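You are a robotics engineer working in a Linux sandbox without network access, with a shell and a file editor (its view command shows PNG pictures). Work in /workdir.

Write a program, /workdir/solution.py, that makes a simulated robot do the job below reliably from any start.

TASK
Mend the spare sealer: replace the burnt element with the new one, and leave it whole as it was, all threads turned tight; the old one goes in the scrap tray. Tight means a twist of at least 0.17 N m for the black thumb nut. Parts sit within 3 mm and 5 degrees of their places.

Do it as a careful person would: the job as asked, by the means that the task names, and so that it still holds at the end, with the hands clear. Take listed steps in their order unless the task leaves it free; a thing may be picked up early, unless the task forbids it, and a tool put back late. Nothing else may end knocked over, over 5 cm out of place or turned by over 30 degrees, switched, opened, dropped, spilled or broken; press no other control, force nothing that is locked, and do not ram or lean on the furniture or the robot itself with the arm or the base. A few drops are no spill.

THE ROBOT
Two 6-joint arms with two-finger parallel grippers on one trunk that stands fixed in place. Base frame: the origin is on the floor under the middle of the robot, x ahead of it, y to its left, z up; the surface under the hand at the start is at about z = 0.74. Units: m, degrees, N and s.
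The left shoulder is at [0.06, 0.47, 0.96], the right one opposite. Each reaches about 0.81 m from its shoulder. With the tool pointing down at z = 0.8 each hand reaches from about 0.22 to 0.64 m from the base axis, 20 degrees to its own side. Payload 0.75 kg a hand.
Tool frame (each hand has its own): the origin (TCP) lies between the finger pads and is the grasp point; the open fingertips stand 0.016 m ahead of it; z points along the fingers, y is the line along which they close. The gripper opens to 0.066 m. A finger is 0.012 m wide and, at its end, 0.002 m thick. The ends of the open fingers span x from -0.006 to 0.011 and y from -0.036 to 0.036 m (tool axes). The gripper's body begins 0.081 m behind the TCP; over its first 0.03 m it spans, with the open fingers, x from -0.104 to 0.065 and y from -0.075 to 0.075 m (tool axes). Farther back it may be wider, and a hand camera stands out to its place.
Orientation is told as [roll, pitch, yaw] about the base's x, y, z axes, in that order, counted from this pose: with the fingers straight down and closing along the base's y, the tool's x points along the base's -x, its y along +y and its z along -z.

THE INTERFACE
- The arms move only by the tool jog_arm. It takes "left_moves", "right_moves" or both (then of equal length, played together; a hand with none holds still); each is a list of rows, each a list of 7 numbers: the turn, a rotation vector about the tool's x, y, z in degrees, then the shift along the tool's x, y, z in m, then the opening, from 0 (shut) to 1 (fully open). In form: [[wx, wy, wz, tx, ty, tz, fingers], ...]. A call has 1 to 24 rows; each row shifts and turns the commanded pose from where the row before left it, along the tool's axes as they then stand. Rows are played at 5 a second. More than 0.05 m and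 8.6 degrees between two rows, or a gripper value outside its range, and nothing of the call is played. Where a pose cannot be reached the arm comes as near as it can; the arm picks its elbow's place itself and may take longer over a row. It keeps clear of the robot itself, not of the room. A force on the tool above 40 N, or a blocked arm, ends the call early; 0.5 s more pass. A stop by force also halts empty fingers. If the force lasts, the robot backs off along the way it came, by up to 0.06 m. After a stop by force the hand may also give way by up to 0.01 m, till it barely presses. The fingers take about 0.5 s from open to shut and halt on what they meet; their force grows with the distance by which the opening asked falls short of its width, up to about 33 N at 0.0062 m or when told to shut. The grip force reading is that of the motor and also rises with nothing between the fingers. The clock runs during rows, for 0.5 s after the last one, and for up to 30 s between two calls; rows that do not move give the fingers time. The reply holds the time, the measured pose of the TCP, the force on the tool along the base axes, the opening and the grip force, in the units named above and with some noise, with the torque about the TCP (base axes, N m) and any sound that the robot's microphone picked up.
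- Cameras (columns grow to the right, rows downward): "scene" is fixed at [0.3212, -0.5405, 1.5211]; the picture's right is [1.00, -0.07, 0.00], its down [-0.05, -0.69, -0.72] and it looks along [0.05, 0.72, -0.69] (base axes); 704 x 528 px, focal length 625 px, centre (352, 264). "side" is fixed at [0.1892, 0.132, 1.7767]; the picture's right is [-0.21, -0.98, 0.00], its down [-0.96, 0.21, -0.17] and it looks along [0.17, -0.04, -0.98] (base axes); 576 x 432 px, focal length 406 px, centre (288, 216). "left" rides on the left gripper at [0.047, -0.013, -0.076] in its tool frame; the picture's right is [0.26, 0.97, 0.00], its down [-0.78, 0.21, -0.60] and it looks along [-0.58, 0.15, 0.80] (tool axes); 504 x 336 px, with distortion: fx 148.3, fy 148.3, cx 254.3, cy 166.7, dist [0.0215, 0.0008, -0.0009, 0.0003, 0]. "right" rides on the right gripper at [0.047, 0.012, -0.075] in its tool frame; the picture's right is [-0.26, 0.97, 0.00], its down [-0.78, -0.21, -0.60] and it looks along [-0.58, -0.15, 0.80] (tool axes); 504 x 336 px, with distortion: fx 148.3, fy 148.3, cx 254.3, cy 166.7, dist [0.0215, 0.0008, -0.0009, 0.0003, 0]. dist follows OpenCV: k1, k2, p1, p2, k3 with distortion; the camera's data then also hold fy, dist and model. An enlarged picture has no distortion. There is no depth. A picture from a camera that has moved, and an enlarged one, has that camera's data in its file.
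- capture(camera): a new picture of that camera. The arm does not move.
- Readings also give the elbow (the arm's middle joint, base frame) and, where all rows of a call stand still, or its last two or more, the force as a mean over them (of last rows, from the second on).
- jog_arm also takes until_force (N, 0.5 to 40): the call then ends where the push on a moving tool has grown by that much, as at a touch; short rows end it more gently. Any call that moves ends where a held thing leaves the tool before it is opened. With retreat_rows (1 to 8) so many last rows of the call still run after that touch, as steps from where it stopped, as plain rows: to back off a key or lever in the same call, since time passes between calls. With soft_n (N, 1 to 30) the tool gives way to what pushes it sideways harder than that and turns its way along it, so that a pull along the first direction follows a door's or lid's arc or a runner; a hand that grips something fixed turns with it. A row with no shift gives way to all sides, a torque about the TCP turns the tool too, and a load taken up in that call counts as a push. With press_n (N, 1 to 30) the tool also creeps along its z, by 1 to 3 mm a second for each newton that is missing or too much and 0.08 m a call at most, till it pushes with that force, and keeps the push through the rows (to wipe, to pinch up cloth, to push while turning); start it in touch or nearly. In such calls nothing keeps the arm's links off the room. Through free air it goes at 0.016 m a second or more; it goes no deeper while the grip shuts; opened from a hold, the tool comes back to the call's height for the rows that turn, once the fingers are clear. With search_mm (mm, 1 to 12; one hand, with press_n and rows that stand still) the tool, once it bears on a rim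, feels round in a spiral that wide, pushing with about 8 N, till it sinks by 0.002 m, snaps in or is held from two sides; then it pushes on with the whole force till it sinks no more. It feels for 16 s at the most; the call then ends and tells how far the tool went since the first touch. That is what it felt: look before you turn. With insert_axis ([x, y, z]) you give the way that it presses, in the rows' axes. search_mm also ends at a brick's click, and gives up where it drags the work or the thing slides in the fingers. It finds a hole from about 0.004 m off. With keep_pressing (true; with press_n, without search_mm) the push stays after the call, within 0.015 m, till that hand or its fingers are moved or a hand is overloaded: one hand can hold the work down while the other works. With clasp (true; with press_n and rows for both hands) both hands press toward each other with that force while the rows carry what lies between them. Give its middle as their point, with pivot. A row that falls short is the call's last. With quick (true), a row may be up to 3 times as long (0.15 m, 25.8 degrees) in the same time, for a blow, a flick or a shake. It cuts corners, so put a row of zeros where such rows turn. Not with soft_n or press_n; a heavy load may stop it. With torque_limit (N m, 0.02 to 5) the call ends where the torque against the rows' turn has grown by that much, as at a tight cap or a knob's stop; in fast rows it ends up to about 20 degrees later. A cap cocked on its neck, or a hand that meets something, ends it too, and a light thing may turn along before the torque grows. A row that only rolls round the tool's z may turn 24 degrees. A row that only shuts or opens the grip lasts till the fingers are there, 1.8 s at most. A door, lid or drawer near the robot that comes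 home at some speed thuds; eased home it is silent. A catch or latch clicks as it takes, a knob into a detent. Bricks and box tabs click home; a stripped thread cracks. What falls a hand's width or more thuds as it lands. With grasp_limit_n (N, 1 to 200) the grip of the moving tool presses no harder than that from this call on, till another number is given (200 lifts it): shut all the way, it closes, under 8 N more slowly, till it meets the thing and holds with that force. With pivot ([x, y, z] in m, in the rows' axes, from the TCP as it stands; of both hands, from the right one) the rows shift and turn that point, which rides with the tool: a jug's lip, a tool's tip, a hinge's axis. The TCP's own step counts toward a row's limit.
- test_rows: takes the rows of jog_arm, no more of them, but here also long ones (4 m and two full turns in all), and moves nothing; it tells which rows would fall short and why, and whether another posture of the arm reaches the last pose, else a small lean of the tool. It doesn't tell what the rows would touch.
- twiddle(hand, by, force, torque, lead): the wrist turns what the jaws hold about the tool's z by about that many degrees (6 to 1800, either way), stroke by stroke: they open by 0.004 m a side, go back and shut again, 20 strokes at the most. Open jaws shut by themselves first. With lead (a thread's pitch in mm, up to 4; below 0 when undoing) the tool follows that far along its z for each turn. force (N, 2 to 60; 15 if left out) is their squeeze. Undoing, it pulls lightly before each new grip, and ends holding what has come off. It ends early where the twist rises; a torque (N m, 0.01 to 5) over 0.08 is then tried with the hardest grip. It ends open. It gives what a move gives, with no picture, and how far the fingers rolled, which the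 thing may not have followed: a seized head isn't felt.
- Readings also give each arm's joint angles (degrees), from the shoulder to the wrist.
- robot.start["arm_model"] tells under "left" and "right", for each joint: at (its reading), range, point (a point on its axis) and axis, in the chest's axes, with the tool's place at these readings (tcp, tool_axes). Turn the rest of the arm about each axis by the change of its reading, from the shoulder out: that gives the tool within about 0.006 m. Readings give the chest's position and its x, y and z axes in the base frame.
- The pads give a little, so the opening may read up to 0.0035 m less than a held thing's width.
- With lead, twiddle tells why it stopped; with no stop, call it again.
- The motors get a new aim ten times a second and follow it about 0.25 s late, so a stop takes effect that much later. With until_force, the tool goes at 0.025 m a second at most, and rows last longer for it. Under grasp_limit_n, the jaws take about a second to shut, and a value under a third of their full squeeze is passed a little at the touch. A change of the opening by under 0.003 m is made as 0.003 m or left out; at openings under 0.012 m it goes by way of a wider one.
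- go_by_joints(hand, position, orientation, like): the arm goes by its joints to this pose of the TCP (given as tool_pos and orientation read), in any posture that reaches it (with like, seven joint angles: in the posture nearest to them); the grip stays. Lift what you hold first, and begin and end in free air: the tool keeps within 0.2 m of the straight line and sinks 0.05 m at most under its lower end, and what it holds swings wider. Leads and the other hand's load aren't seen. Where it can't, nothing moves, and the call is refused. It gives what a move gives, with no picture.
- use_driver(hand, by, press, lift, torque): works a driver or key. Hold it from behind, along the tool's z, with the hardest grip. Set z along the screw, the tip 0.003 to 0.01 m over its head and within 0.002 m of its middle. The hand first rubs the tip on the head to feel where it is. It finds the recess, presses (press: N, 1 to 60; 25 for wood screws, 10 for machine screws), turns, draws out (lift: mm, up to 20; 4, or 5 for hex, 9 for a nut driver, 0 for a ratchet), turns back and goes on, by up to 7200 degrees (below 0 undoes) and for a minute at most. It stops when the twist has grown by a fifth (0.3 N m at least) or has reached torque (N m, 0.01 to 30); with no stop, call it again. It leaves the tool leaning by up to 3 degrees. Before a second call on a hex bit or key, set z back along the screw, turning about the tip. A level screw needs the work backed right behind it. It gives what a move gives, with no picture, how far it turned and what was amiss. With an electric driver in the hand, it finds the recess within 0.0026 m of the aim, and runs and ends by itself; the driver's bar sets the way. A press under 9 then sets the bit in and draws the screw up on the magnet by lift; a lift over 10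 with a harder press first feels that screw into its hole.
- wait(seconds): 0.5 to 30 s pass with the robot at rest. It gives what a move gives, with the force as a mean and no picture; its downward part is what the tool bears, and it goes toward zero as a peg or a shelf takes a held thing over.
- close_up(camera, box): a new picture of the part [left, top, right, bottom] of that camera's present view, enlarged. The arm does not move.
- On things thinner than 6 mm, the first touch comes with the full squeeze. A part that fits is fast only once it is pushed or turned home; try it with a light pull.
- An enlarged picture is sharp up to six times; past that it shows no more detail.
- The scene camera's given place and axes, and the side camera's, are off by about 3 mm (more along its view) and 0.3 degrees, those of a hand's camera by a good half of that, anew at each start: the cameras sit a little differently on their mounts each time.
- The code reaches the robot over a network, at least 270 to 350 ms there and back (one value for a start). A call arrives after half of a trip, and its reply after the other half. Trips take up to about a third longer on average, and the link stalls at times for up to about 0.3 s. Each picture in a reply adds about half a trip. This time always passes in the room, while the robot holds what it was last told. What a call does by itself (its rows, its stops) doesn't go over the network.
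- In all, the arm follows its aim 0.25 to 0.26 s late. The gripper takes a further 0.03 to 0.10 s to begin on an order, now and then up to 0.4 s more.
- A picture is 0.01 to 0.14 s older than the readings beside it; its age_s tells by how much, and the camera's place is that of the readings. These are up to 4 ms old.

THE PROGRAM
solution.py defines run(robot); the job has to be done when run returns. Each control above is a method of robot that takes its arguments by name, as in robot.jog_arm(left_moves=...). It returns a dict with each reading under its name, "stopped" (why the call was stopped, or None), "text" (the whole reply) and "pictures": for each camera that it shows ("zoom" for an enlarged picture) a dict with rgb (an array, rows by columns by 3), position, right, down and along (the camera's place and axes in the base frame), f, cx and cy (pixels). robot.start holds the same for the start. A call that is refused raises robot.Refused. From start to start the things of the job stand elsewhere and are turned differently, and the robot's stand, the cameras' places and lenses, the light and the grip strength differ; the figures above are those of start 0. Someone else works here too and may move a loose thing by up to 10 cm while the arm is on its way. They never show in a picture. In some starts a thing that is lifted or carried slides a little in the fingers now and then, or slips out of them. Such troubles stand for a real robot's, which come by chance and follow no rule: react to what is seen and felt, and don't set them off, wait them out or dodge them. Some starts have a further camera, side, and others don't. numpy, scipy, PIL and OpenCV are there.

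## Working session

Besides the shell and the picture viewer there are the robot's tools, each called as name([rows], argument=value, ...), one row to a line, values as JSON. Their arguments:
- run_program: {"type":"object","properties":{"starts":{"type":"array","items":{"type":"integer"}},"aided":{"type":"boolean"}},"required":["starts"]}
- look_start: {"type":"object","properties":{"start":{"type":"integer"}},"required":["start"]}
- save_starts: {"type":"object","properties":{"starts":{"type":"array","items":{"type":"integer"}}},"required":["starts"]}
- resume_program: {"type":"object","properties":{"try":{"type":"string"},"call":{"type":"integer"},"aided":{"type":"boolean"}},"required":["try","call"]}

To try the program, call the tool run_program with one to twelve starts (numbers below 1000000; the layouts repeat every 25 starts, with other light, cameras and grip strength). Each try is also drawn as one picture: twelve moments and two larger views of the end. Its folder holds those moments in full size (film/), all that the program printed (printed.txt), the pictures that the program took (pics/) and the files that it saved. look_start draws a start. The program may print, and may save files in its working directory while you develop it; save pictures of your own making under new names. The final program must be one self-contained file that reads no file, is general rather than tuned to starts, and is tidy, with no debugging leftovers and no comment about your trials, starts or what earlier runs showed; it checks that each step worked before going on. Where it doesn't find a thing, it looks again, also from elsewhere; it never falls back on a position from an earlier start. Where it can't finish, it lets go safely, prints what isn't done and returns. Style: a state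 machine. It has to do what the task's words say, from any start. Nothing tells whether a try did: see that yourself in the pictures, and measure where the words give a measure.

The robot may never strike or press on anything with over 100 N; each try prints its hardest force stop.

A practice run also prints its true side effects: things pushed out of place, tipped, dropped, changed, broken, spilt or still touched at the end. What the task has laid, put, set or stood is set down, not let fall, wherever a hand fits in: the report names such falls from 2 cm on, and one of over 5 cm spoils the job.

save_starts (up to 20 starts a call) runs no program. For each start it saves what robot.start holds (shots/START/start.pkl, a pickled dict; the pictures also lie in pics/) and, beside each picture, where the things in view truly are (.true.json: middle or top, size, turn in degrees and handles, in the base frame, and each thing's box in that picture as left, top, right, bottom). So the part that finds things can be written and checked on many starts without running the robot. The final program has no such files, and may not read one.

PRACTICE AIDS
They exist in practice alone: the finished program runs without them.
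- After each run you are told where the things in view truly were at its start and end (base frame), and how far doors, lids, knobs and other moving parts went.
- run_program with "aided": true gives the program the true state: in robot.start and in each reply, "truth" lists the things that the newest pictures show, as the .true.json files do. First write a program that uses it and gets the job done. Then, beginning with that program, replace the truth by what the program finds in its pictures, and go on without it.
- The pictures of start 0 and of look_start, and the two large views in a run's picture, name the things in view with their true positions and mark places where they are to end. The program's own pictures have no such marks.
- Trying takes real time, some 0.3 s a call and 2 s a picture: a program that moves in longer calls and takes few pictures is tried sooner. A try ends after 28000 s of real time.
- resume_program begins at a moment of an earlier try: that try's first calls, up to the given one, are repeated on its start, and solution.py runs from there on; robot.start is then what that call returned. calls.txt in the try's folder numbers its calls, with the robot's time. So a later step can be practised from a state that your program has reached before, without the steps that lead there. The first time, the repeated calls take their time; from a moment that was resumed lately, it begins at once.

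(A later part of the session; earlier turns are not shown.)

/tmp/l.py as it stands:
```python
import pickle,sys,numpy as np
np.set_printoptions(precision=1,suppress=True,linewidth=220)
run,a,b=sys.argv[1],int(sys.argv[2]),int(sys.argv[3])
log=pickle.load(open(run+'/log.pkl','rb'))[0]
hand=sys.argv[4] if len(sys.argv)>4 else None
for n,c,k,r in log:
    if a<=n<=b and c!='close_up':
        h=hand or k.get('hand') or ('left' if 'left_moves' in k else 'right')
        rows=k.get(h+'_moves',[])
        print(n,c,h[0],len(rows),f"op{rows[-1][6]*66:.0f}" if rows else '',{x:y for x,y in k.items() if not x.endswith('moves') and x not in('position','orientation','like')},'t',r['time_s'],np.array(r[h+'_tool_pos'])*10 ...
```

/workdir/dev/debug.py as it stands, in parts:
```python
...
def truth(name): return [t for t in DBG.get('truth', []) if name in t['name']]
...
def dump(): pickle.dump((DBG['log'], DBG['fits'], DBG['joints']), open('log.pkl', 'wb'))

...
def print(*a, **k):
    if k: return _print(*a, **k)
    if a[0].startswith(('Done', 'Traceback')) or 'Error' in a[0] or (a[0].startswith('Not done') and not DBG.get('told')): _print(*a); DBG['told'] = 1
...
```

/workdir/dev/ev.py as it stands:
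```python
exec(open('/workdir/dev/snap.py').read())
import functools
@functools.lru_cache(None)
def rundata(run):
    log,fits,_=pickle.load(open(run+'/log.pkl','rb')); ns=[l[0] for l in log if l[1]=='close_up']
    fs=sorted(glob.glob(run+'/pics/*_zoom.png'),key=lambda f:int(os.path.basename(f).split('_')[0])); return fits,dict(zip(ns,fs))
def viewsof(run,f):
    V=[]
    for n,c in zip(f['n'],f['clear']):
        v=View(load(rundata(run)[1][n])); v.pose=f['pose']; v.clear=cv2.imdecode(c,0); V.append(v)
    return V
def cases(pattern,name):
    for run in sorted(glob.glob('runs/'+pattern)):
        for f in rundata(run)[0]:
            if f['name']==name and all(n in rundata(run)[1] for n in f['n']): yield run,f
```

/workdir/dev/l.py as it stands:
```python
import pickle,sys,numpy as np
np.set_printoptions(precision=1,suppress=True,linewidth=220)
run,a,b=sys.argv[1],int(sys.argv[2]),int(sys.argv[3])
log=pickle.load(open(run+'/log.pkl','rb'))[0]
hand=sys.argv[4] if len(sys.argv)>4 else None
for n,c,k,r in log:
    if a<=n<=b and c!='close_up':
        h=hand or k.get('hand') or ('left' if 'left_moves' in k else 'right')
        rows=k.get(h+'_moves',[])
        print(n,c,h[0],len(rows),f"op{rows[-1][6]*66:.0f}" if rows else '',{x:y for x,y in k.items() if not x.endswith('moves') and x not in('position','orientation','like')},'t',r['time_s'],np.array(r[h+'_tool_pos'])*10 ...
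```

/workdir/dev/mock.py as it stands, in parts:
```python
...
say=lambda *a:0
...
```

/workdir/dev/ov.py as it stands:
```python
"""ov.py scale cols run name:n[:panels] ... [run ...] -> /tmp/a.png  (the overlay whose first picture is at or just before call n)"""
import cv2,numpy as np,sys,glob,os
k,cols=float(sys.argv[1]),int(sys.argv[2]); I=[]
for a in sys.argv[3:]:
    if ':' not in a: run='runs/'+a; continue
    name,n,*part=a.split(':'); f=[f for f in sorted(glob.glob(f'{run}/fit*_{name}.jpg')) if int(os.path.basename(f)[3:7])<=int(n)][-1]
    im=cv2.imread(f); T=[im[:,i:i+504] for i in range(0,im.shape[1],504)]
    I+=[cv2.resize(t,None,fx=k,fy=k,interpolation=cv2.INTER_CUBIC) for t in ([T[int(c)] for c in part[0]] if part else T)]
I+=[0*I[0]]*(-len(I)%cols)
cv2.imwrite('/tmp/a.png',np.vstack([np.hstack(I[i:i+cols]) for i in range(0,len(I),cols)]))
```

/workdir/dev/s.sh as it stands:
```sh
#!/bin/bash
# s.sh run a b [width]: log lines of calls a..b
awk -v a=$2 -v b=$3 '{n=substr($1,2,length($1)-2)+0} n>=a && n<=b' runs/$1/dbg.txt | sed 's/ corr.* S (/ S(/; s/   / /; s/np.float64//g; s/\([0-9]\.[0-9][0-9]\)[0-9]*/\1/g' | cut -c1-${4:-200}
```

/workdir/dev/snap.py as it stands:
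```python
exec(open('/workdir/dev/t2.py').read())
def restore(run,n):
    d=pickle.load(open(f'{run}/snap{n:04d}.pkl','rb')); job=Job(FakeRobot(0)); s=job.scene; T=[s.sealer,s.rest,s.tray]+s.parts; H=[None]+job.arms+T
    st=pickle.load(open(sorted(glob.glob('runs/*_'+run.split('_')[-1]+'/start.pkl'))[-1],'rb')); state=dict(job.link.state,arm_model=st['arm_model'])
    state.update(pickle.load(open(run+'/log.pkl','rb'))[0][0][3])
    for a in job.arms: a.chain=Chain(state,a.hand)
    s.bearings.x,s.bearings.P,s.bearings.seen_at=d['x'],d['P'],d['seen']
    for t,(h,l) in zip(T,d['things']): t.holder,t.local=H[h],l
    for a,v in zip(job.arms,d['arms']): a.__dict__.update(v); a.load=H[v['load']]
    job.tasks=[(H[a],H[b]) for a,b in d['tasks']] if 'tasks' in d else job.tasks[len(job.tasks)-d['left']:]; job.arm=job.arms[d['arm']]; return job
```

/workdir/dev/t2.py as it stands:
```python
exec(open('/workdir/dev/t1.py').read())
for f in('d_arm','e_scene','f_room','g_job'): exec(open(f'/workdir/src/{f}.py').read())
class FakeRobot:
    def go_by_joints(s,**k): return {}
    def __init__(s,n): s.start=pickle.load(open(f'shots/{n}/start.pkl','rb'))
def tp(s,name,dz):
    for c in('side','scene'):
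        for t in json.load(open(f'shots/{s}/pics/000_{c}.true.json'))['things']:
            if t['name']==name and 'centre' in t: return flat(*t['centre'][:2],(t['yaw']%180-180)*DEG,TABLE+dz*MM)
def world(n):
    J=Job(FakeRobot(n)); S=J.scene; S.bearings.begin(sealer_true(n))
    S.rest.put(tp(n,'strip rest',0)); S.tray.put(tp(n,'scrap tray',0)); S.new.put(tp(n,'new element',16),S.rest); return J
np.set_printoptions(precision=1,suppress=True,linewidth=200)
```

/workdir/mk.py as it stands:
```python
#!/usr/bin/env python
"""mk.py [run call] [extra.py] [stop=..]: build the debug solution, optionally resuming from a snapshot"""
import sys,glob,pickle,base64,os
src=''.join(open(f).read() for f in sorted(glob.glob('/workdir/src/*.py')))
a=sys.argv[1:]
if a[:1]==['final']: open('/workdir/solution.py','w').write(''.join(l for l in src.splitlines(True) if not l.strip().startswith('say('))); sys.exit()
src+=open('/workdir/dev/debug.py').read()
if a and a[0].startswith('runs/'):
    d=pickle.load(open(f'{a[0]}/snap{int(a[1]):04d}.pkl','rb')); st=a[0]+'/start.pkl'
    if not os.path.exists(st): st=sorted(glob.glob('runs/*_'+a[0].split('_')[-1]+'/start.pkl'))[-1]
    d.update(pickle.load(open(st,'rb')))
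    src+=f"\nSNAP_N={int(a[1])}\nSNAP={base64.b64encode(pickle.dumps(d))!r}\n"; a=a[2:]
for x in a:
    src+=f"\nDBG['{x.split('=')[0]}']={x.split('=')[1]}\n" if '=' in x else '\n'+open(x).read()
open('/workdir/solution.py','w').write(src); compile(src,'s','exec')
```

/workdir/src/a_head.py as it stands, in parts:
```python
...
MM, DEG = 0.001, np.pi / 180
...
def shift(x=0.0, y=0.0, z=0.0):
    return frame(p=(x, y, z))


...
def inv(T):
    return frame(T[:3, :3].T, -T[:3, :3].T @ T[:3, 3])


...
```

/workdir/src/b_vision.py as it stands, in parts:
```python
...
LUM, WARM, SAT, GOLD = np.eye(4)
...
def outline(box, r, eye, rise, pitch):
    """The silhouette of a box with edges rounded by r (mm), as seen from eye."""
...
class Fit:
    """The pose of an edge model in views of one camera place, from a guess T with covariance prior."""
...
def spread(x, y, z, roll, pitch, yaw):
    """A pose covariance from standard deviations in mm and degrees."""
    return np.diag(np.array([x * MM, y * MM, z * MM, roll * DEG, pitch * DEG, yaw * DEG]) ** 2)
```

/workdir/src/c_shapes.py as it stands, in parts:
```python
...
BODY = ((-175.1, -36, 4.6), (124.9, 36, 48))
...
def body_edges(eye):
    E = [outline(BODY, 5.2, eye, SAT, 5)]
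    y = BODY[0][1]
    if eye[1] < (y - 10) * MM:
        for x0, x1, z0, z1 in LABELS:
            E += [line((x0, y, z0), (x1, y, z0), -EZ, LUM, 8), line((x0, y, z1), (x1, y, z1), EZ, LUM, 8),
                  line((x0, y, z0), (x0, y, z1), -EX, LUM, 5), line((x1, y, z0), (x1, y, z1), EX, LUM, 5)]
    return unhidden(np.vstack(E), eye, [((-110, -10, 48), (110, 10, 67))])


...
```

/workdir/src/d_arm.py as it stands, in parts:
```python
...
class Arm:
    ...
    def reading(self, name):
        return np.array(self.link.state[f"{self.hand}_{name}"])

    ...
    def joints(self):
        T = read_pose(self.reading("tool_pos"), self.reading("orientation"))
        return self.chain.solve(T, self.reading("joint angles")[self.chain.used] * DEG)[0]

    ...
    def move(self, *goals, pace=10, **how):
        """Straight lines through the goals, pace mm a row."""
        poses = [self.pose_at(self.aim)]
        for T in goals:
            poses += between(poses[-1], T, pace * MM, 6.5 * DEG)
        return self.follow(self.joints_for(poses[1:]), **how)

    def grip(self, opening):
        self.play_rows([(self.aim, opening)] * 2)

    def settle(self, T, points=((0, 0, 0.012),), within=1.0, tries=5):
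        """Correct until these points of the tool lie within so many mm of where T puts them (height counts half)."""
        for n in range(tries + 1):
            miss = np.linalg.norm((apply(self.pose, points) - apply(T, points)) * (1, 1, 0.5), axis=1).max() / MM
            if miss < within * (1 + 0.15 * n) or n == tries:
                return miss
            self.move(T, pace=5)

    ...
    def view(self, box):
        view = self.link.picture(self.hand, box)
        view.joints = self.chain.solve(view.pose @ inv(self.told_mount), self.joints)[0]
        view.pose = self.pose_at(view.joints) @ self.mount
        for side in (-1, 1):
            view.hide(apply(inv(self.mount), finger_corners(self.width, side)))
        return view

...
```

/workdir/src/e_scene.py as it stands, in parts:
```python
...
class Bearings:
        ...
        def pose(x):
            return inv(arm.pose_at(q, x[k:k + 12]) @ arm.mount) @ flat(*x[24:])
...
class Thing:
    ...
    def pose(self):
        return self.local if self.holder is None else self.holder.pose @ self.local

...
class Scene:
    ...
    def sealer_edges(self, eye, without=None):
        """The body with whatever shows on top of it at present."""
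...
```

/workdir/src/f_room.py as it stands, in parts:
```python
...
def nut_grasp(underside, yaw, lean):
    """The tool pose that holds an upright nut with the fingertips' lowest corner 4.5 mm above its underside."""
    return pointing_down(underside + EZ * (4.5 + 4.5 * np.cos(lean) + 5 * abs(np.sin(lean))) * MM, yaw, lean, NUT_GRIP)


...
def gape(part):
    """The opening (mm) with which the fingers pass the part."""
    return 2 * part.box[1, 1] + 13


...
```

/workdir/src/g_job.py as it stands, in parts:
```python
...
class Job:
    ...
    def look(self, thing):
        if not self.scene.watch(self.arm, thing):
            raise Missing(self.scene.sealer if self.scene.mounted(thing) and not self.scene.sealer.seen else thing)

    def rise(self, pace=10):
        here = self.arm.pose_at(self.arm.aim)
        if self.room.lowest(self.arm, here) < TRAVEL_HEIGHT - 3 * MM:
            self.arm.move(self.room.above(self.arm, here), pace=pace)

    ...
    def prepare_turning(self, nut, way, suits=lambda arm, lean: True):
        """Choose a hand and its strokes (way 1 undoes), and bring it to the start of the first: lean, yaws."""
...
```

```bash
cd /workdir && dev/s.sh 027_start37 712 735 130 | grep -v -E "track"; echo; dev/s.sh 027_start39 688 704 130 | grep -v -E "track"; echo; dev/s.sh 027_start38 930 1092 110 | grep -E "see|tighten" | tail -32
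```

```text
[714] sight right True 0.85 84 S(475.4 -129.2 -99.3)
[714] see rear nut  True 0.82 40 n0/9 moved (0.2 -0.1 0.1 -0.0 -0.0 0.0) sd (0.9 0.3 0.7) onS (-99.0 0.0 66.9)
[714] STATE take [('front nut', 'sealer')] t=1252
[717] sight right True 0.88 222 S(475.2 -129.4 -99.3)
[717] see front nut  True 0.97 46 n0/1 moved (-0.0 -0.1 0.7 -0.0 0.0 0.0) sd (0.5 0.2 1.8) onS (-32.2 -130.9 5.7)
[721] sight right True 0.90 102 S(474.6 -129.3 -99.2)
[721] see front nut  False 0.06 3 n8/10 moved (-5.5 6.5 1.0 -0.0 -0.0 0.0) sd (1.8 1.2 2.8) onS (-34.3 -122.9 6.0)
[721] TROUBLE the front nut is not where it was
[721] STATE back_off [('front nut', 'sealer')] t=1261
[723] STATE search [('front nut', 'sealer')] t=1267
[725] sight right True 0.96 182 S(474.5 -129.3 -99.3)
[725] see strip rest  True 0.95 111 n0/1 moved (-4.1 -0.5 0.2 -0.4 0.3 -1.9) sd (0.2 0.1 0.4) onS (-52.7 -129.1 0.2)
[725] STATE search [('front nut', 'sealer')] t=1270
[727] sight right True 0.93 168 S(474.4 -129.3 -99.3)
[727] see front nut  True 0.96 23 n1/2 moved (1.8 -0.7 7.5 -0.0 -0.2 0.0) sd (2.9 2.2 5.8) onS (-45.7 -98.5 9.5)
[729] sight right True 0.94 175 S(474.4 -129.3 -99.3)
[729] see front nut  True 0.96 46 n0/1 moved (-0.4 0.3 -1.7 -0.0 -0.0 -0.0) sd (0.9 0.7 1.8) onS (-45.9 -98.0 7.8)
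[729] STATE take [('front nut', 'sealer')] t=1272
[732] sight right True 0.87 220 S(474.5 -129.4 -99.3)
[732] see front nut  True 0.92 44 n0/1 moved (-0.9 1.3 1.2 -0.0 -0.0 0.0) sd (0.7 0.5 1.9) onS (-46.5 -96.2 6.2)

[692] sight right True 0.82 126 S(480.9 74.7 -78.3)
[692] see front nut  True 0.91 44 n0/1 moved (0.6 0.6 -0.1 -0.0 0.0 0.0) sd (0.3 0.2 1.9) onS (96.5 -149.0 4.9)
[696] sight right True 0.98 92 S(481.2 75.3 -78.2)
[696] see front nut  False 0.07 4 n8/10 moved (-6.0 6.4 0.1 -0.0 -0.0 0.0) sd (1.2 0.9 2.9) onS (98.4 -141.7 5.1)
[696] TROUBLE the front nut is not where it was
[696] STATE back_off [('front nut', 'sealer')] t=1366
[698] STATE search [('front nut', 'sealer')] t=1372
[700] sight right True 0.92 141 S(481.0 75.0 -78.2)
[700] see strip rest  True 0.98 109 n0/1 moved (-0.3 0.4 -1.3 -0.1 -0.1 3.8) sd (0.2 0.1 0.4) onS (76.1 -143.9 -1.3)
[700] STATE search [('front nut', 'sealer')] t=1375
[702] sight right True 0.89 125 S(480.8 74.9 -78.3)
[702] see front nut  True 0.92 22 n0/1 moved (-3.9 1.2 -5.2 -0.0 -0.2 -0.0) sd (3.1 2.1 6.3) onS (86.3 -116.3 -3.2)
[704] sight right True 0.91 127 S(480.7 74.9 -78.3)
[704] see front nut  True 0.89 42 n3/4 moved (2.3 -1.5 3.4 0.0 0.1 -0.0) sd (1.0 0.7 2.0) onS (86.7 -118.9 0.2)
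[704] STATE take [('front nut', 'sealer')] t=1377

[967] see front nut  True 0.78 38 n0/9 moved (-0.8 0.1 0.4 -0.0 0.0 0.0) sd (0.2 0.5 1.5) onS (99.6 -0.5 72.7)
[970] see front nut  True 0.97 46 n0/1 moved (0.1 -0.0 -0.4 -0.0 0.0 -0.0) sd (0.2 0.4 0.8) onS (99.6 -0.6 72.
[974] see front nut  True 0.77 37 n0/9 moved (1.0 0.0 -2.8 0.0 -0.0 0.0) sd (0.2 0.4 0.9) onS (100.3 -1.3 69.5
[977] see front nut  True 0.74 35 n0/9 moved (0.2 -0.4 -1.1 0.0 -0.0 -0.0) sd (0.2 0.5 0.7) onS (100.1 -1.7 68
[981] tighten 0.00 True z 68.41 roll -0.12 [-0.07  0.12  0.12] 23.7
[986] see front nut  True 0.83 40 n0/9 moved (0.1 -0.1 -0.6 0.0 -0.0 -0.0) sd (0.2 0.5 0.8) onS (100.1 -1.8 67
[989] tighten 0.50 True z 67.84 roll -0.18 [-0.04 -0.16  0.18] 23.7
[994] see front nut  True 0.75 36 n0/9 moved (0.6 -0.4 -1.1 0.0 -0.0 -0.0) sd (0.2 0.5 0.8) onS (100.2 -2.5 66
[997] tighten 1.01 True z 66.70 roll -0.12 [ 0.15 -0.11  0.12] 23.5
[1002] see front nut  True 0.81 39 n0/9 moved (-0.1 -0.1 -1.1 0.0 -0.0 0.0) sd (0.2 0.5 0.8) onS (100.1 -2.4 6
[1005] tighten 1.51 True z 65.64 roll -0.09 [-0.17  0.35  0.1 ] 23.5
[1010] see front nut  True 0.83 40 n0/9 moved (0.1 -0.2 -1.0 0.0 -0.0 -0.0) sd (0.2 0.5 0.8) onS (100.0 -2.7 6
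[1013] tighten 2.01 True z 64.66 roll -0.10 [-0.1 0.18  0.11] 23.09
[1018] see front nut  True 0.79 38 n0/9 moved (-0.2 -0.1 -0.7 0.0 -0.0 -0.0) sd (0.2 0.5 0.7) onS (99.8 -2.6 6
[1021] tighten 2.52 True z 63.94 roll -0.18 [ 0.15 -0.41  0.18] 23.09
[1026] see front nut  True 0.81 39 n0/9 moved (0.1 0.1 -0.3 0.0 -0.0 0.0) sd (0.2 0.5 0.8) onS (99.9 -2.6 63.7
[1029] tighten 3.02 True z 63.69 roll -0.17 [ 0.2  -0.12  0.17] 22.9
[1034] see front nut  True 0.79 38 n0/9 moved (0.0 -0.2 -1.1 -0.0 -0.1 -0.0) sd (0.2 0.5 0.8) onS (99.8 -2.8 6
[1037] tighten 3.52 True z 62.61 roll -0.18 [ 0.15 -0.06  0.18] 22.9
[1042] see front nut  True 0.89 42 n0/1 moved (0.1 -0.4 -1.3 0.0 -0.0 -0.0) sd (0.2 0.5 0.8) onS (99.5 -3.2 61
[1045] tighten 4.03 True z 61.35 roll -0.19 [-0.23  0.21  0.19] 22.9
[1050] see front nut  True 0.88 42 n0/1 moved (-0.2 0.1 -0.4 0.0 -0.1 0.0) sd (0.2 0.5 0.7) onS (99.5 -2.9 61.
[1053] tighten 4.53 True z 60.98 roll -0.15 [ 0.32 -0.15  0.15] 22.9
[1058] see front nut  True 0.89 42 n0/1 moved (0.1 -0.1 -0.7 -0.0 -0.1 -0.0) sd (0.2 0.5 0.7) onS (99.5 -3.1 6
[1061] tighten 5.03 True z 60.33 roll -0.17 [ 0.22 -0.15  0.17] 22.9
[1066] see front nut  True 0.88 42 n0/1 moved (-0.2 0.3 0.1 -0.0 -0.1 -0.0) sd (0.2 0.5 0.7) onS (99.5 -2.7 60
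[1069] tighten 5.54 True z 60.43 roll -0.41 [0.03 0.16 0.41] 22.9
[1074] see front nut  True 0.88 42 n0/1 moved (0.1 -0.1 -0.4 -0.0 -0.1 0.0) sd (0.2 0.5 0.8) onS (99.5 -2.8 60
[1077] tighten 6.04 False z 60.08 roll -0.00 [ 0.03 -0.19  0.01] 22.9
[1081] see front nut  True 0.79 38 n0/9 moved (0.4 -0.5 -0.8 -0.0 -0.1 -0.0) sd (0.2 0.5 0.8) onS (99.5 -3.5 5
[1085] tighten 6.06 False z 59.24 roll 0.02 [-0.07 -0.12 -0.02] 22.9
[1090] see front nut  True 0.83 40 n0/9 moved (-0.2 0.3 -0.6 -0.0 -0.0 -0.0) sd (0.2 0.4 0.9) onS (99.5 -3.1 5
```

```bash
cd /workdir && grep -E "^\[(9[6-9]|10)" runs/027_start38/dbg.txt | grep -E "^\[[0-9]{3,4}\]" | awk '{n=substr($1,2,length($1)-2)+0} n>960' | grep sight | cut -c1-110; python dev/ov.py 1.2 2 027_start38 sealer:970:01 sealer:1066:01 front:1066:01
```

```text
[964]   sight right True 0.96 108 corr (-0.2 0.1 -0.3) (0.0 0.0 0.0) S (462.4 -48.5 -93.8)
[967]   sight right True 0.91 105 corr (0.8 0.8 -0.2) (0.2 0.1 0.2) S (462.2 -48.1 -94.0)
[970]   sight right True 0.97 97 corr (0.2 -0.0 -0.1) (0.1 0.0 -0.1) S (462.2 -48.0 -94.0)
[974]   sight right True 0.67 88 corr (0.5 -1.3 -3.0) (0.2 -0.1 -0.6) S (462.6 -48.0 -93.8)
[977]   sight right True 0.70 86 corr (-0.3 -0.4 -0.4) (-0.1 -0.0 -0.0) S (462.8 -48.1 -93.8)
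[986]   sight right True 0.70 87 corr (0.0 -0.4 -0.4) (-0.0 0.0 -0.2) S (462.8 -48.1 -93.6)
[994]   sight right True 0.74 93 corr (-0.1 -0.6 -1.2) (-0.1 0.0 -0.3) S (462.9 -48.2 -93.2)
[1002]   sight right True 0.74 93 corr (0.0 -0.1 -0.4) (-0.1 -0.0 0.2) S (463.3 -48.2 -93.4)
[1010]   sight right True 0.77 95 corr (-0.2 -0.0 -0.6) (-0.1 0.0 0.0) S (463.3 -48.5 -93.3)
[1018]   sight right True 0.77 95 corr (-0.3 -0.1 0.0) (-0.1 0.0 0.1) S (463.6 -48.8 -93.4)
[1026]   sight right True 0.79 99 corr (0.5 -0.2 -0.2) (-0.1 -0.0 0.0) S (463.8 -48.3 -93.4)
[1034]   sight right True 0.79 97 corr (-0.3 -0.1 -0.4) (-0.1 -0.0 -0.0) S (463.9 -48.6 -93.4)
[1042]   sight right True 0.83 102 corr (-0.5 -0.2 -0.8) (-0.1 -0.0 -0.0) S (464.0 -49.1 -93.3)
[1050]   sight right True 0.80 99 corr (0.3 0.1 0.2) (-0.0 -0.0 0.2) S (464.1 -48.9 -93.5)
[1058]   sight right True 0.84 103 corr (0.1 -0.1 -0.1) (-0.1 -0.0 0.0) S (464.3 -48.8 -93.5)
[1066]   sight right True 0.82 102 corr (0.1 0.1 0.4) (-0.0 0.0 0.1) S (464.4 -48.8 -93.6)
[1074]   sight right True 0.82 100 corr (-0.3 -0.2 -0.3) (-0.0 -0.0 -0.1) S (464.3 -49.1 -93.4)
[1081]   sight right True 0.80 99 corr (-0.4 0.6 -0.9) (-0.1 -0.0 0.1) S (463.9 -49.5 -93.5)
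[1090]   sight right True 0.67 88 corr (0.3 0.9 -0.6) (0.1 0.0 0.1) S (463.2 -49.3 -93.7)
```

View /tmp/a.png

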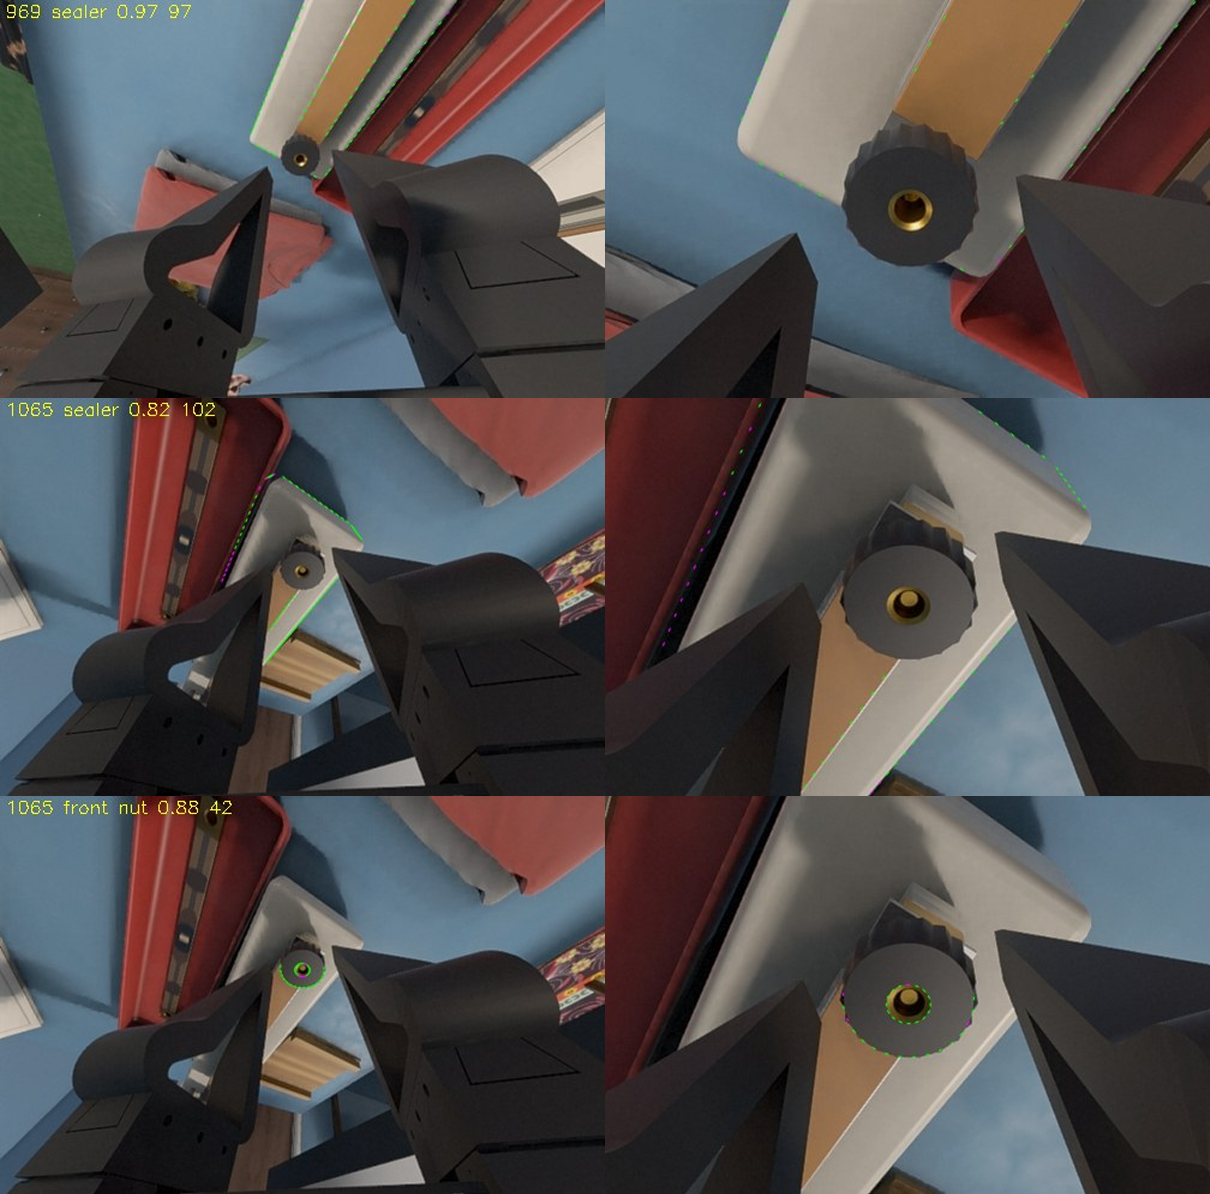

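```bash
cd /workdir && cat > /tmp/t.py <<'E'
import os
exec(open('/workdir/dev/ev.py').read())
from multiprocessing import Pool
def one(st):
    run=f'runs/027_start{st}'; snaps=sorted(int(x[-8:-4]) for x in glob.glob(run+'/snap*.pkl')); R=[]; cache={}
    for i,(r,f) in enumerate(cases(f'027_start{st}','sealer')):
        n=max([k for k in snaps if k<=f['n'][0]],default=None)
        if n is None or i%4 or f['hits']<30: continue
        if n not in cache: cache[n]=restore(run,n).scene
        s=cache[n]; V=viewsof(r,f); row=[f['n'][0]]
        for k,far in ((0,0),(0.3,0),(0.6,0),(0.6,1)):
            def model(eye):
                E=s.sealer_edges(eye); b=(E[:,9:13]==SAT).all(1)&((E[:,7]>0.3)|(not far)); E[b,9]=-k; return E
            F=Fit(V,f['T'],model,spread(3,3,3,1,1,1)); d=inv(F.T)[:3,3]-inv(f['T'])[:3,3]; row+=[F.share,np.linalg.norm(d)/MM]
        R.append(row)
    R=np.array(R); late=R[:,0]>430
    return f"{st} early {(100*R[~late,1::2].mean(0)).round(1)} late {(100*R[late,1::2].mean(0)).round(1)} min {(100*R[late,1::2].min(0)).round()} moved {np.median(R[:,2::2],0)} max {R[:,2::2].max(0)}"
with Pool(2) as p: print('\n'.join(p.map(one,range(37,49))))
E
time python /tmp/t.py
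```

```text
37 early [83.4 83.6 83.4 83.3] late [80.3 83.9 83.8 83.8] min [59. 64. 64. 65.] moved [1.  0.9 1.  1. ] max [4.4 5.  5.  5. ]
38 early [75.  74.6 74.  73.8] late [77.  79.6 80.1 78.9] min [50. 55. 55. 53.] moved [0.6 0.7 0.7 0.7] max [ 4.7  5.5 13.  10.3]
39 early [83.8 85.6 85.6 85.5] late [88.3 89.4 89.1 88.3] min [68. 68. 68. 67.] moved [0.6 0.7 0.7 0.7] max [3.8 3.8 3.8 3.8]
40 early [77.1 77.4 76.9 76.8] late [74.6 77.1 77.6 77.5] min [36. 40. 43. 42.] moved [1.1 1.  0.9 0.9] max [5. 5. 5. 5.]
41 early [80.8 81.8 81.9 81.8] late [81.5 82.9 82.  82.2] min [66. 65. 63. 66.] moved [0.6 0.6 0.6 0.6] max [5.2 5.2 5.2 5.2]
42 early [82.2 83.5 84.  83.8] late [87.8 89.4 89.6 88.9] min [78. 78. 78. 78.] moved [0.4 0.6 0.5 0.4] max [4.4 4.4 4.4 4.4]
43 early [86.7 86.7 86.4 86.3] late [87.1 87.5 87.4 87. ] min [62. 62. 62. 62.] moved [0.7 0.7 0.8 0.8] max [5. 5. 5. 5.]
44 early [88.4 89.7 89.8 88.4] late [86.5 87.4 87.4 86.5] min [59. 59. 59. 59.] moved [0.6 0.6 0.7 0.6] max [4.2 4.2 4.2 4.2]
45 early [80.4 80.8 81.1 81.2] late [78.  81.8 81.1 81. ] min [37. 44. 43. 44.] moved [0.9 0.7 0.9 0.9] max [ 9.8 10.1 10.2 10.6]
46 early [89.8 90.  90.  89.7] late [87.7 88.6 88.5 88.5] min [52. 52. 52. 52.] moved [0.9 0.6 0.6 0.8] max [5.7 5.  5.  5. ]
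47 early [78.2 78.2 78.3 78.2] late [83.  85.3 84.9 84.8] min [66. 69. 70. 70.] moved [0.5 0.5 0.5 0.6] max [4.1 4.1 4.1 4.1]
48 early [81.5 81.6 81.4 81.4] late [79.7 82.7 82.6 82.1] min [65. 68. 68. 67.] moved [0.7 0.7 0.7 0.7] max [3.8 3.7 3.8 3.8]
real	0m28.169s
user	0m51.749s
sys	0m0.894s
```

```bash
cd /workdir && cat > /tmp/t.py <<'E'
import os
exec(open('/workdir/dev/ev.py').read())
run='runs/027_start38'; snaps=sorted(int(x[-8:-4]) for x in glob.glob(run+'/snap*.pkl')); s=restore(run,snaps[-2]).scene
nuts={f['n'][0]:f for r,f in cases('027_start38','front nut')}
for r,f in cases('027_start38','sealer'):
    if f['n'][0] in (973,976,993,1065):
        V=viewsof(r,f); p=(inv(f['T'])@nuts[f['n'][0]]['T'])[:3,3]; T0=f['T']@shift(*(p-(.1,0,.0713 if f['n'][0]<1000 else .067)))
        for k in (0,0.2,0.35,0.6):
            def model(eye):
                E=s.sealer_edges(eye,s.nuts[0]); b=(E[:,9:13]==SAT).all(1); E[b,9]=-k; return E
            F=Fit(V,T0,model,spread(3,3,3,1,1,1)); print(f['n'][0],k,round(F.share,2),(inv(F.T)@nuts[f['n'][0]]['T'])[:3,3]/MM)
E
python /tmp/t.py; python dev/l.py runs/027_start38 481 492 | cut -c1-190; dev/s.sh 027_start38 471 492 130 | grep sight;  python dev/ov.py 1 3 027_start38 sealer:487 sealer:491
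```

```text
973 0 0.72 [100.2  -2.4  65.4]
973 0.2 0.99 [100.5  -0.4  72.3]
973 0.35 0.99 [100.4  -0.4  72.3]
973 0.6 0.99 [100.5  -0.4  72.3]
976 0 0.72 [100.2  -1.7  68.2]
976 0.2 1.0 [100.3  -0.5  71.9]
976 0.35 1.0 [100.3  -0.5  71.9]
976 0.6 1.0 [100.3  -0.5  71.9]
993 0 0.74 [100.2  -2.3  65.5]
993 0.2 0.99 [100.5  -0.3  71.4]
993 0.35 0.99 [100.5  -0.3  71.4]
993 0.6 0.99 [100.5  -0.3  71.4]
1065 0 0.79 [99.7 -2.5 61. ]
1065 0.2 0.98 [100.1  -0.3  67.3]
1065 0.35 0.99 [100.1  -0.3  67.3]
1065 0.6 0.99 [100.1  -0.3  67.3]
482 jog_arm l 2 op0 {} t 850.4 [464.4  -0.5 842.2] [ -0.8 -16.5 -95.1] F [-7.7  9.7 -0.6] T [0.01, 0.09, -0.17] w 12.8 33.0 
483 jog_arm l 2 op0 {} t 851.6 [463.5  -0.4 842.7] [ -0.9 -16.3 -95.2] F [-4.8  4.7 -3.7] T [-0.12, -0.02, 0.02] w 12.8 33.0 
484 jog_arm l 2 op0 {} t 852.8 [464.4  -1.3 842.6] [ -0.6 -16.6 -95.2] F [ 16.2 -18.2  -1.2] T [0.13, 0.08, 0.09] w 12.8 33.0 
488 jog_arm l 14 op0 {} t 858.1 [466.1  -4.2 831.4] [ -0.1 -17.6 -95.2] F [ 7.5 -6.8 14.1] T [0.29, 0.21, 0.11] w 12.8 33.6 
492 jog_arm l 8 op0 {} t 862.3 [464.5   0.  846.9] [ -0.7 -16.4 -95. ] F [ 1.  -0.2 -5.5] T [-0.12, -0.01, -0.11] w 12.8 33.5 
[471] sight left True 1.00 63 S(459.6 -45.7 -93.5)
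[476] sight left True 0.79 95 S(462.7 -48.9 -94.0)
[481] sight left True 0.80 94 S(463.7 -49.9 -94.2)
[487] sight left True 0.83 96 S(464.1 -50.3 -94.2)
[491] sight left True 0.79 92 S(464.6 -51.1 -94.3)
```

View /tmp/a.png

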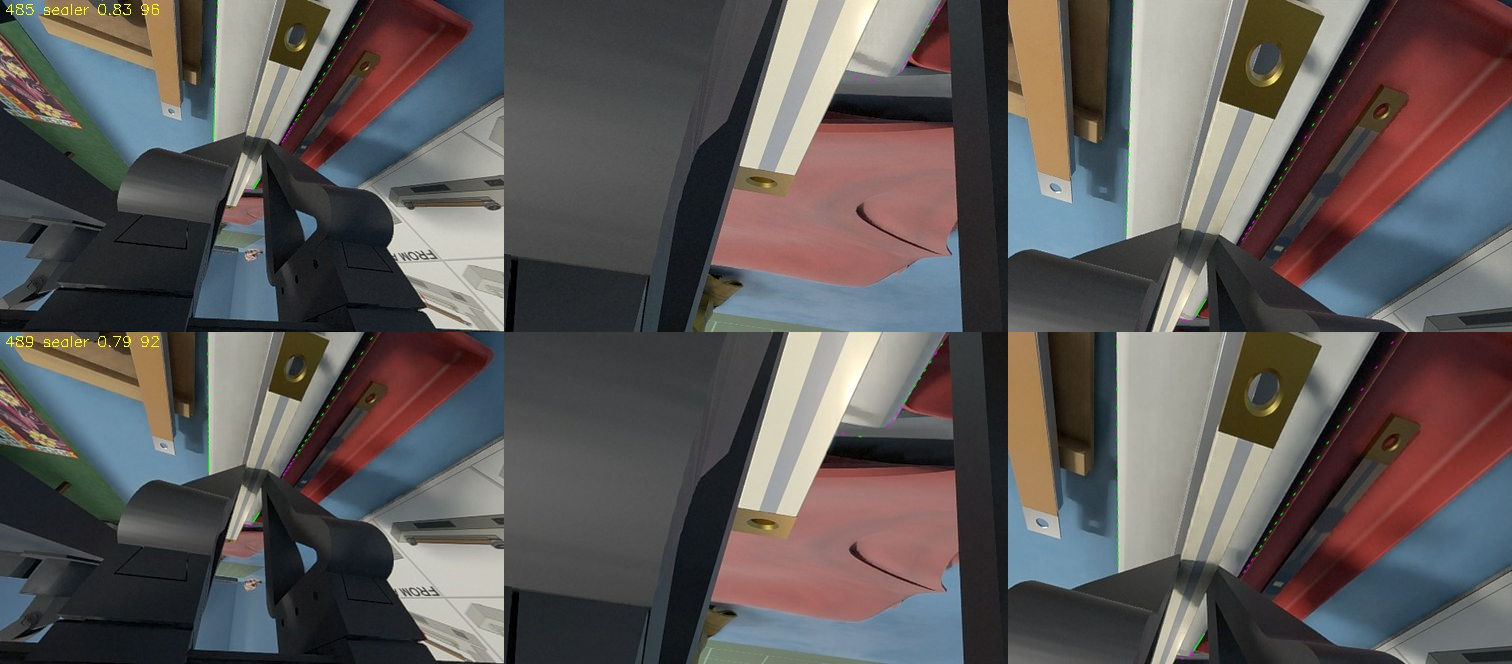

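```bash
cd /workdir && cat > /tmp/e.py <<'E'
from dev.ed import *
with Ed(C) as e:
    e.rep("outline(BODY, 5.2, eye, SAT, 5)","outline(BODY, 5.2, eye, SAT - 0.35 * LUM, 5)")
E
PYTHONPATH=. python /tmp/e.py; dev/s.sh 027_start44 530 570 130 | grep -v -E "track|sight" | head -16; dev/s.sh 027_start48 470 490 130 | grep -v track
cat > dev/twist.py <<'E'
def EXPERIMENT(job):
    job.run()
    if job.tasks: return
    out = []
    for nut in job.scene.nuts:
        lean, yaws = job.prepare_turning(nut, -1); a = job.arm
        mid = len(yaws) // 2
        a.move(*[nut_grasp(nut.pose[:3, 3], y, lean) for y in yaws[:mid + 1]], pace=20); job.look(nut)
        at = lambda d: nut_grasp(nut.pose[:3, 3], yaws[mid] + d * DEG, lean)
        def note(tag, d, see=True):
            yaw = None
            if see:
                a.view((150, 90, 350, 223)); yaw = min(truth('nut'), key=lambda t: np.linalg.norm(t['centre'] - nut.pose[:3, 3]))['yaw']
            out.append((nut.name, tag, d, lean / DEG, a.joints[5] / DEG, float(a.reading('wrist_torque') @ a.chain.pose(a.joints)[:3, 2]), yaw)); say('twist', *out[-1])
        for d in (-3, -6, -9): a.move(at(d), free=False); note('open', d, False)
        a.settle(at(-9), within=0.7); a.grip(0); note('shut', -9)
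        for d in range(-10, -40, -1):
            a.move(at(d), free=False); note('on', d)
            if abs(out[-1][5]) > 0.8 or abs((out[-1][6] - [o for o in out if o[1] == 'shut'][-1][6] + 180) % 360 - 180) > 5: break
        a.grip(gape(nut)); job.rise()
    pickle.dump(out, open('twist.pkl', 'wb'))
E
Q=1 timeout 500 python dev/mock.py 1:3; ./mk.py dev/twist.py
```

```text
[533] see cover  True 0.91 239 n0/1 moved (-0.1 -0.1 -0.2 -0.1 -0.1 -0.2) sd (0.0 0.1 0.3) onS (60.6 -87.2 15.8)
[541] !! stopped in row 22 (left hand): the held thing left the tool; the commanded pose is now the measured one ['stopped in row 
[542] TROUBLE the left hand was stopped in row 22 (left hand): the held thing left the tool; the commanded pose is now the measure
[542] STATE back_off [('cover', 'sealer')] t=937
[543] STATE search [('cover', 'sealer')] t=938
[545] see cover  True 0.98 153 n0/1 moved (-1.0 -0.5 -0.7 2.2 0.3 0.7) sd (0.6 0.3 0.3) onS (47.1 -79.0 15.3)
[548] see cover  True 0.90 248 n0/1 moved (-0.1 0.0 -0.2 -0.5 -0.3 0.2) sd (0.2 0.1 0.1) onS (47.2 -79.0 15.1)
[548] STATE take [('cover', 'sealer')] t=942
[553] see cover  True 0.94 275 n0/1 moved (-1.3 0.5 -0.9 0.4 0.0 0.4) sd (0.4 0.2 0.4) onS (46.2 -78.8 15.1)
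[558] see cover  True 0.86 284 n0/16 moved (0.4 0.2 -0.9 0.2 -0.0 0.3) sd (0.2 0.1 0.1) onS (46.1 -78.8 15.1)
[566] see cover held True 0.89 291 n0/1 moved (0.6 0.3 -4.1 0.2 -4.1 0.0) sd (0.2 0.1 0.1) onS (46.0 -80.3 84.5)
[567] STATE fit [('cover', 'sealer')] t=978
[470] see new element held True 0.89 259 n0/1 moved (-0.1 0.0 0.0 -0.0 -0.2 -0.1) sd (0.0 0.1 0.3) onS (2.1 0.9 136.3)
[470] sight right True 0.97 88 S(467.1 -85.7 -99.1)
[475] see new element held True 0.93 262 n0/1 moved (0.1 -0.1 -3.2 0.0 -2.8 -0.3) sd (0.0 0.1 0.3) onS (1.2 1.3 82.8)
[475] sight right True 0.93 109 S(467.1 -85.7 -99.1)
[479] see new element held True 0.93 273 n0/1 moved (0.1 0.1 0.9 0.0 0.2 -0.1) sd (0.0 0.1 0.3) onS (-0.2 0.5 83.7)
[479] sight right True 0.95 110 S(467.0 -85.7 -99.1)
[479] hover ((1.06), (24.20))
[485] see new element held True 0.89 262 n0/1 moved (0.1 0.2 -0.6 0.4 0.2 0.2) sd (0.0 0.1 0.3) onS (-0.4 0.2 82.8)
[485] sight right True 0.97 112 S(467.1 -85.7 -99.1)
[485] hover ((0.42), (23.51))
[489] see new element held True 0.91 269 n0/1 moved (-0.0 0.3 0.2 -0.3 -0.1 -0.2) sd (0.0 0.1 0.3) onS (-0.9 1.3 75.8)
[489] sight right True 0.94 110 S(467.3 -85.8 -99.1)
[489] fit 1.14 16.50
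[489] TROUBLE the new element did not go onto its studs
[489] STATE back_off [('new element', 'sealer')] t=840
[490] STATE fit [('new element', 'sealer')] t=844
```

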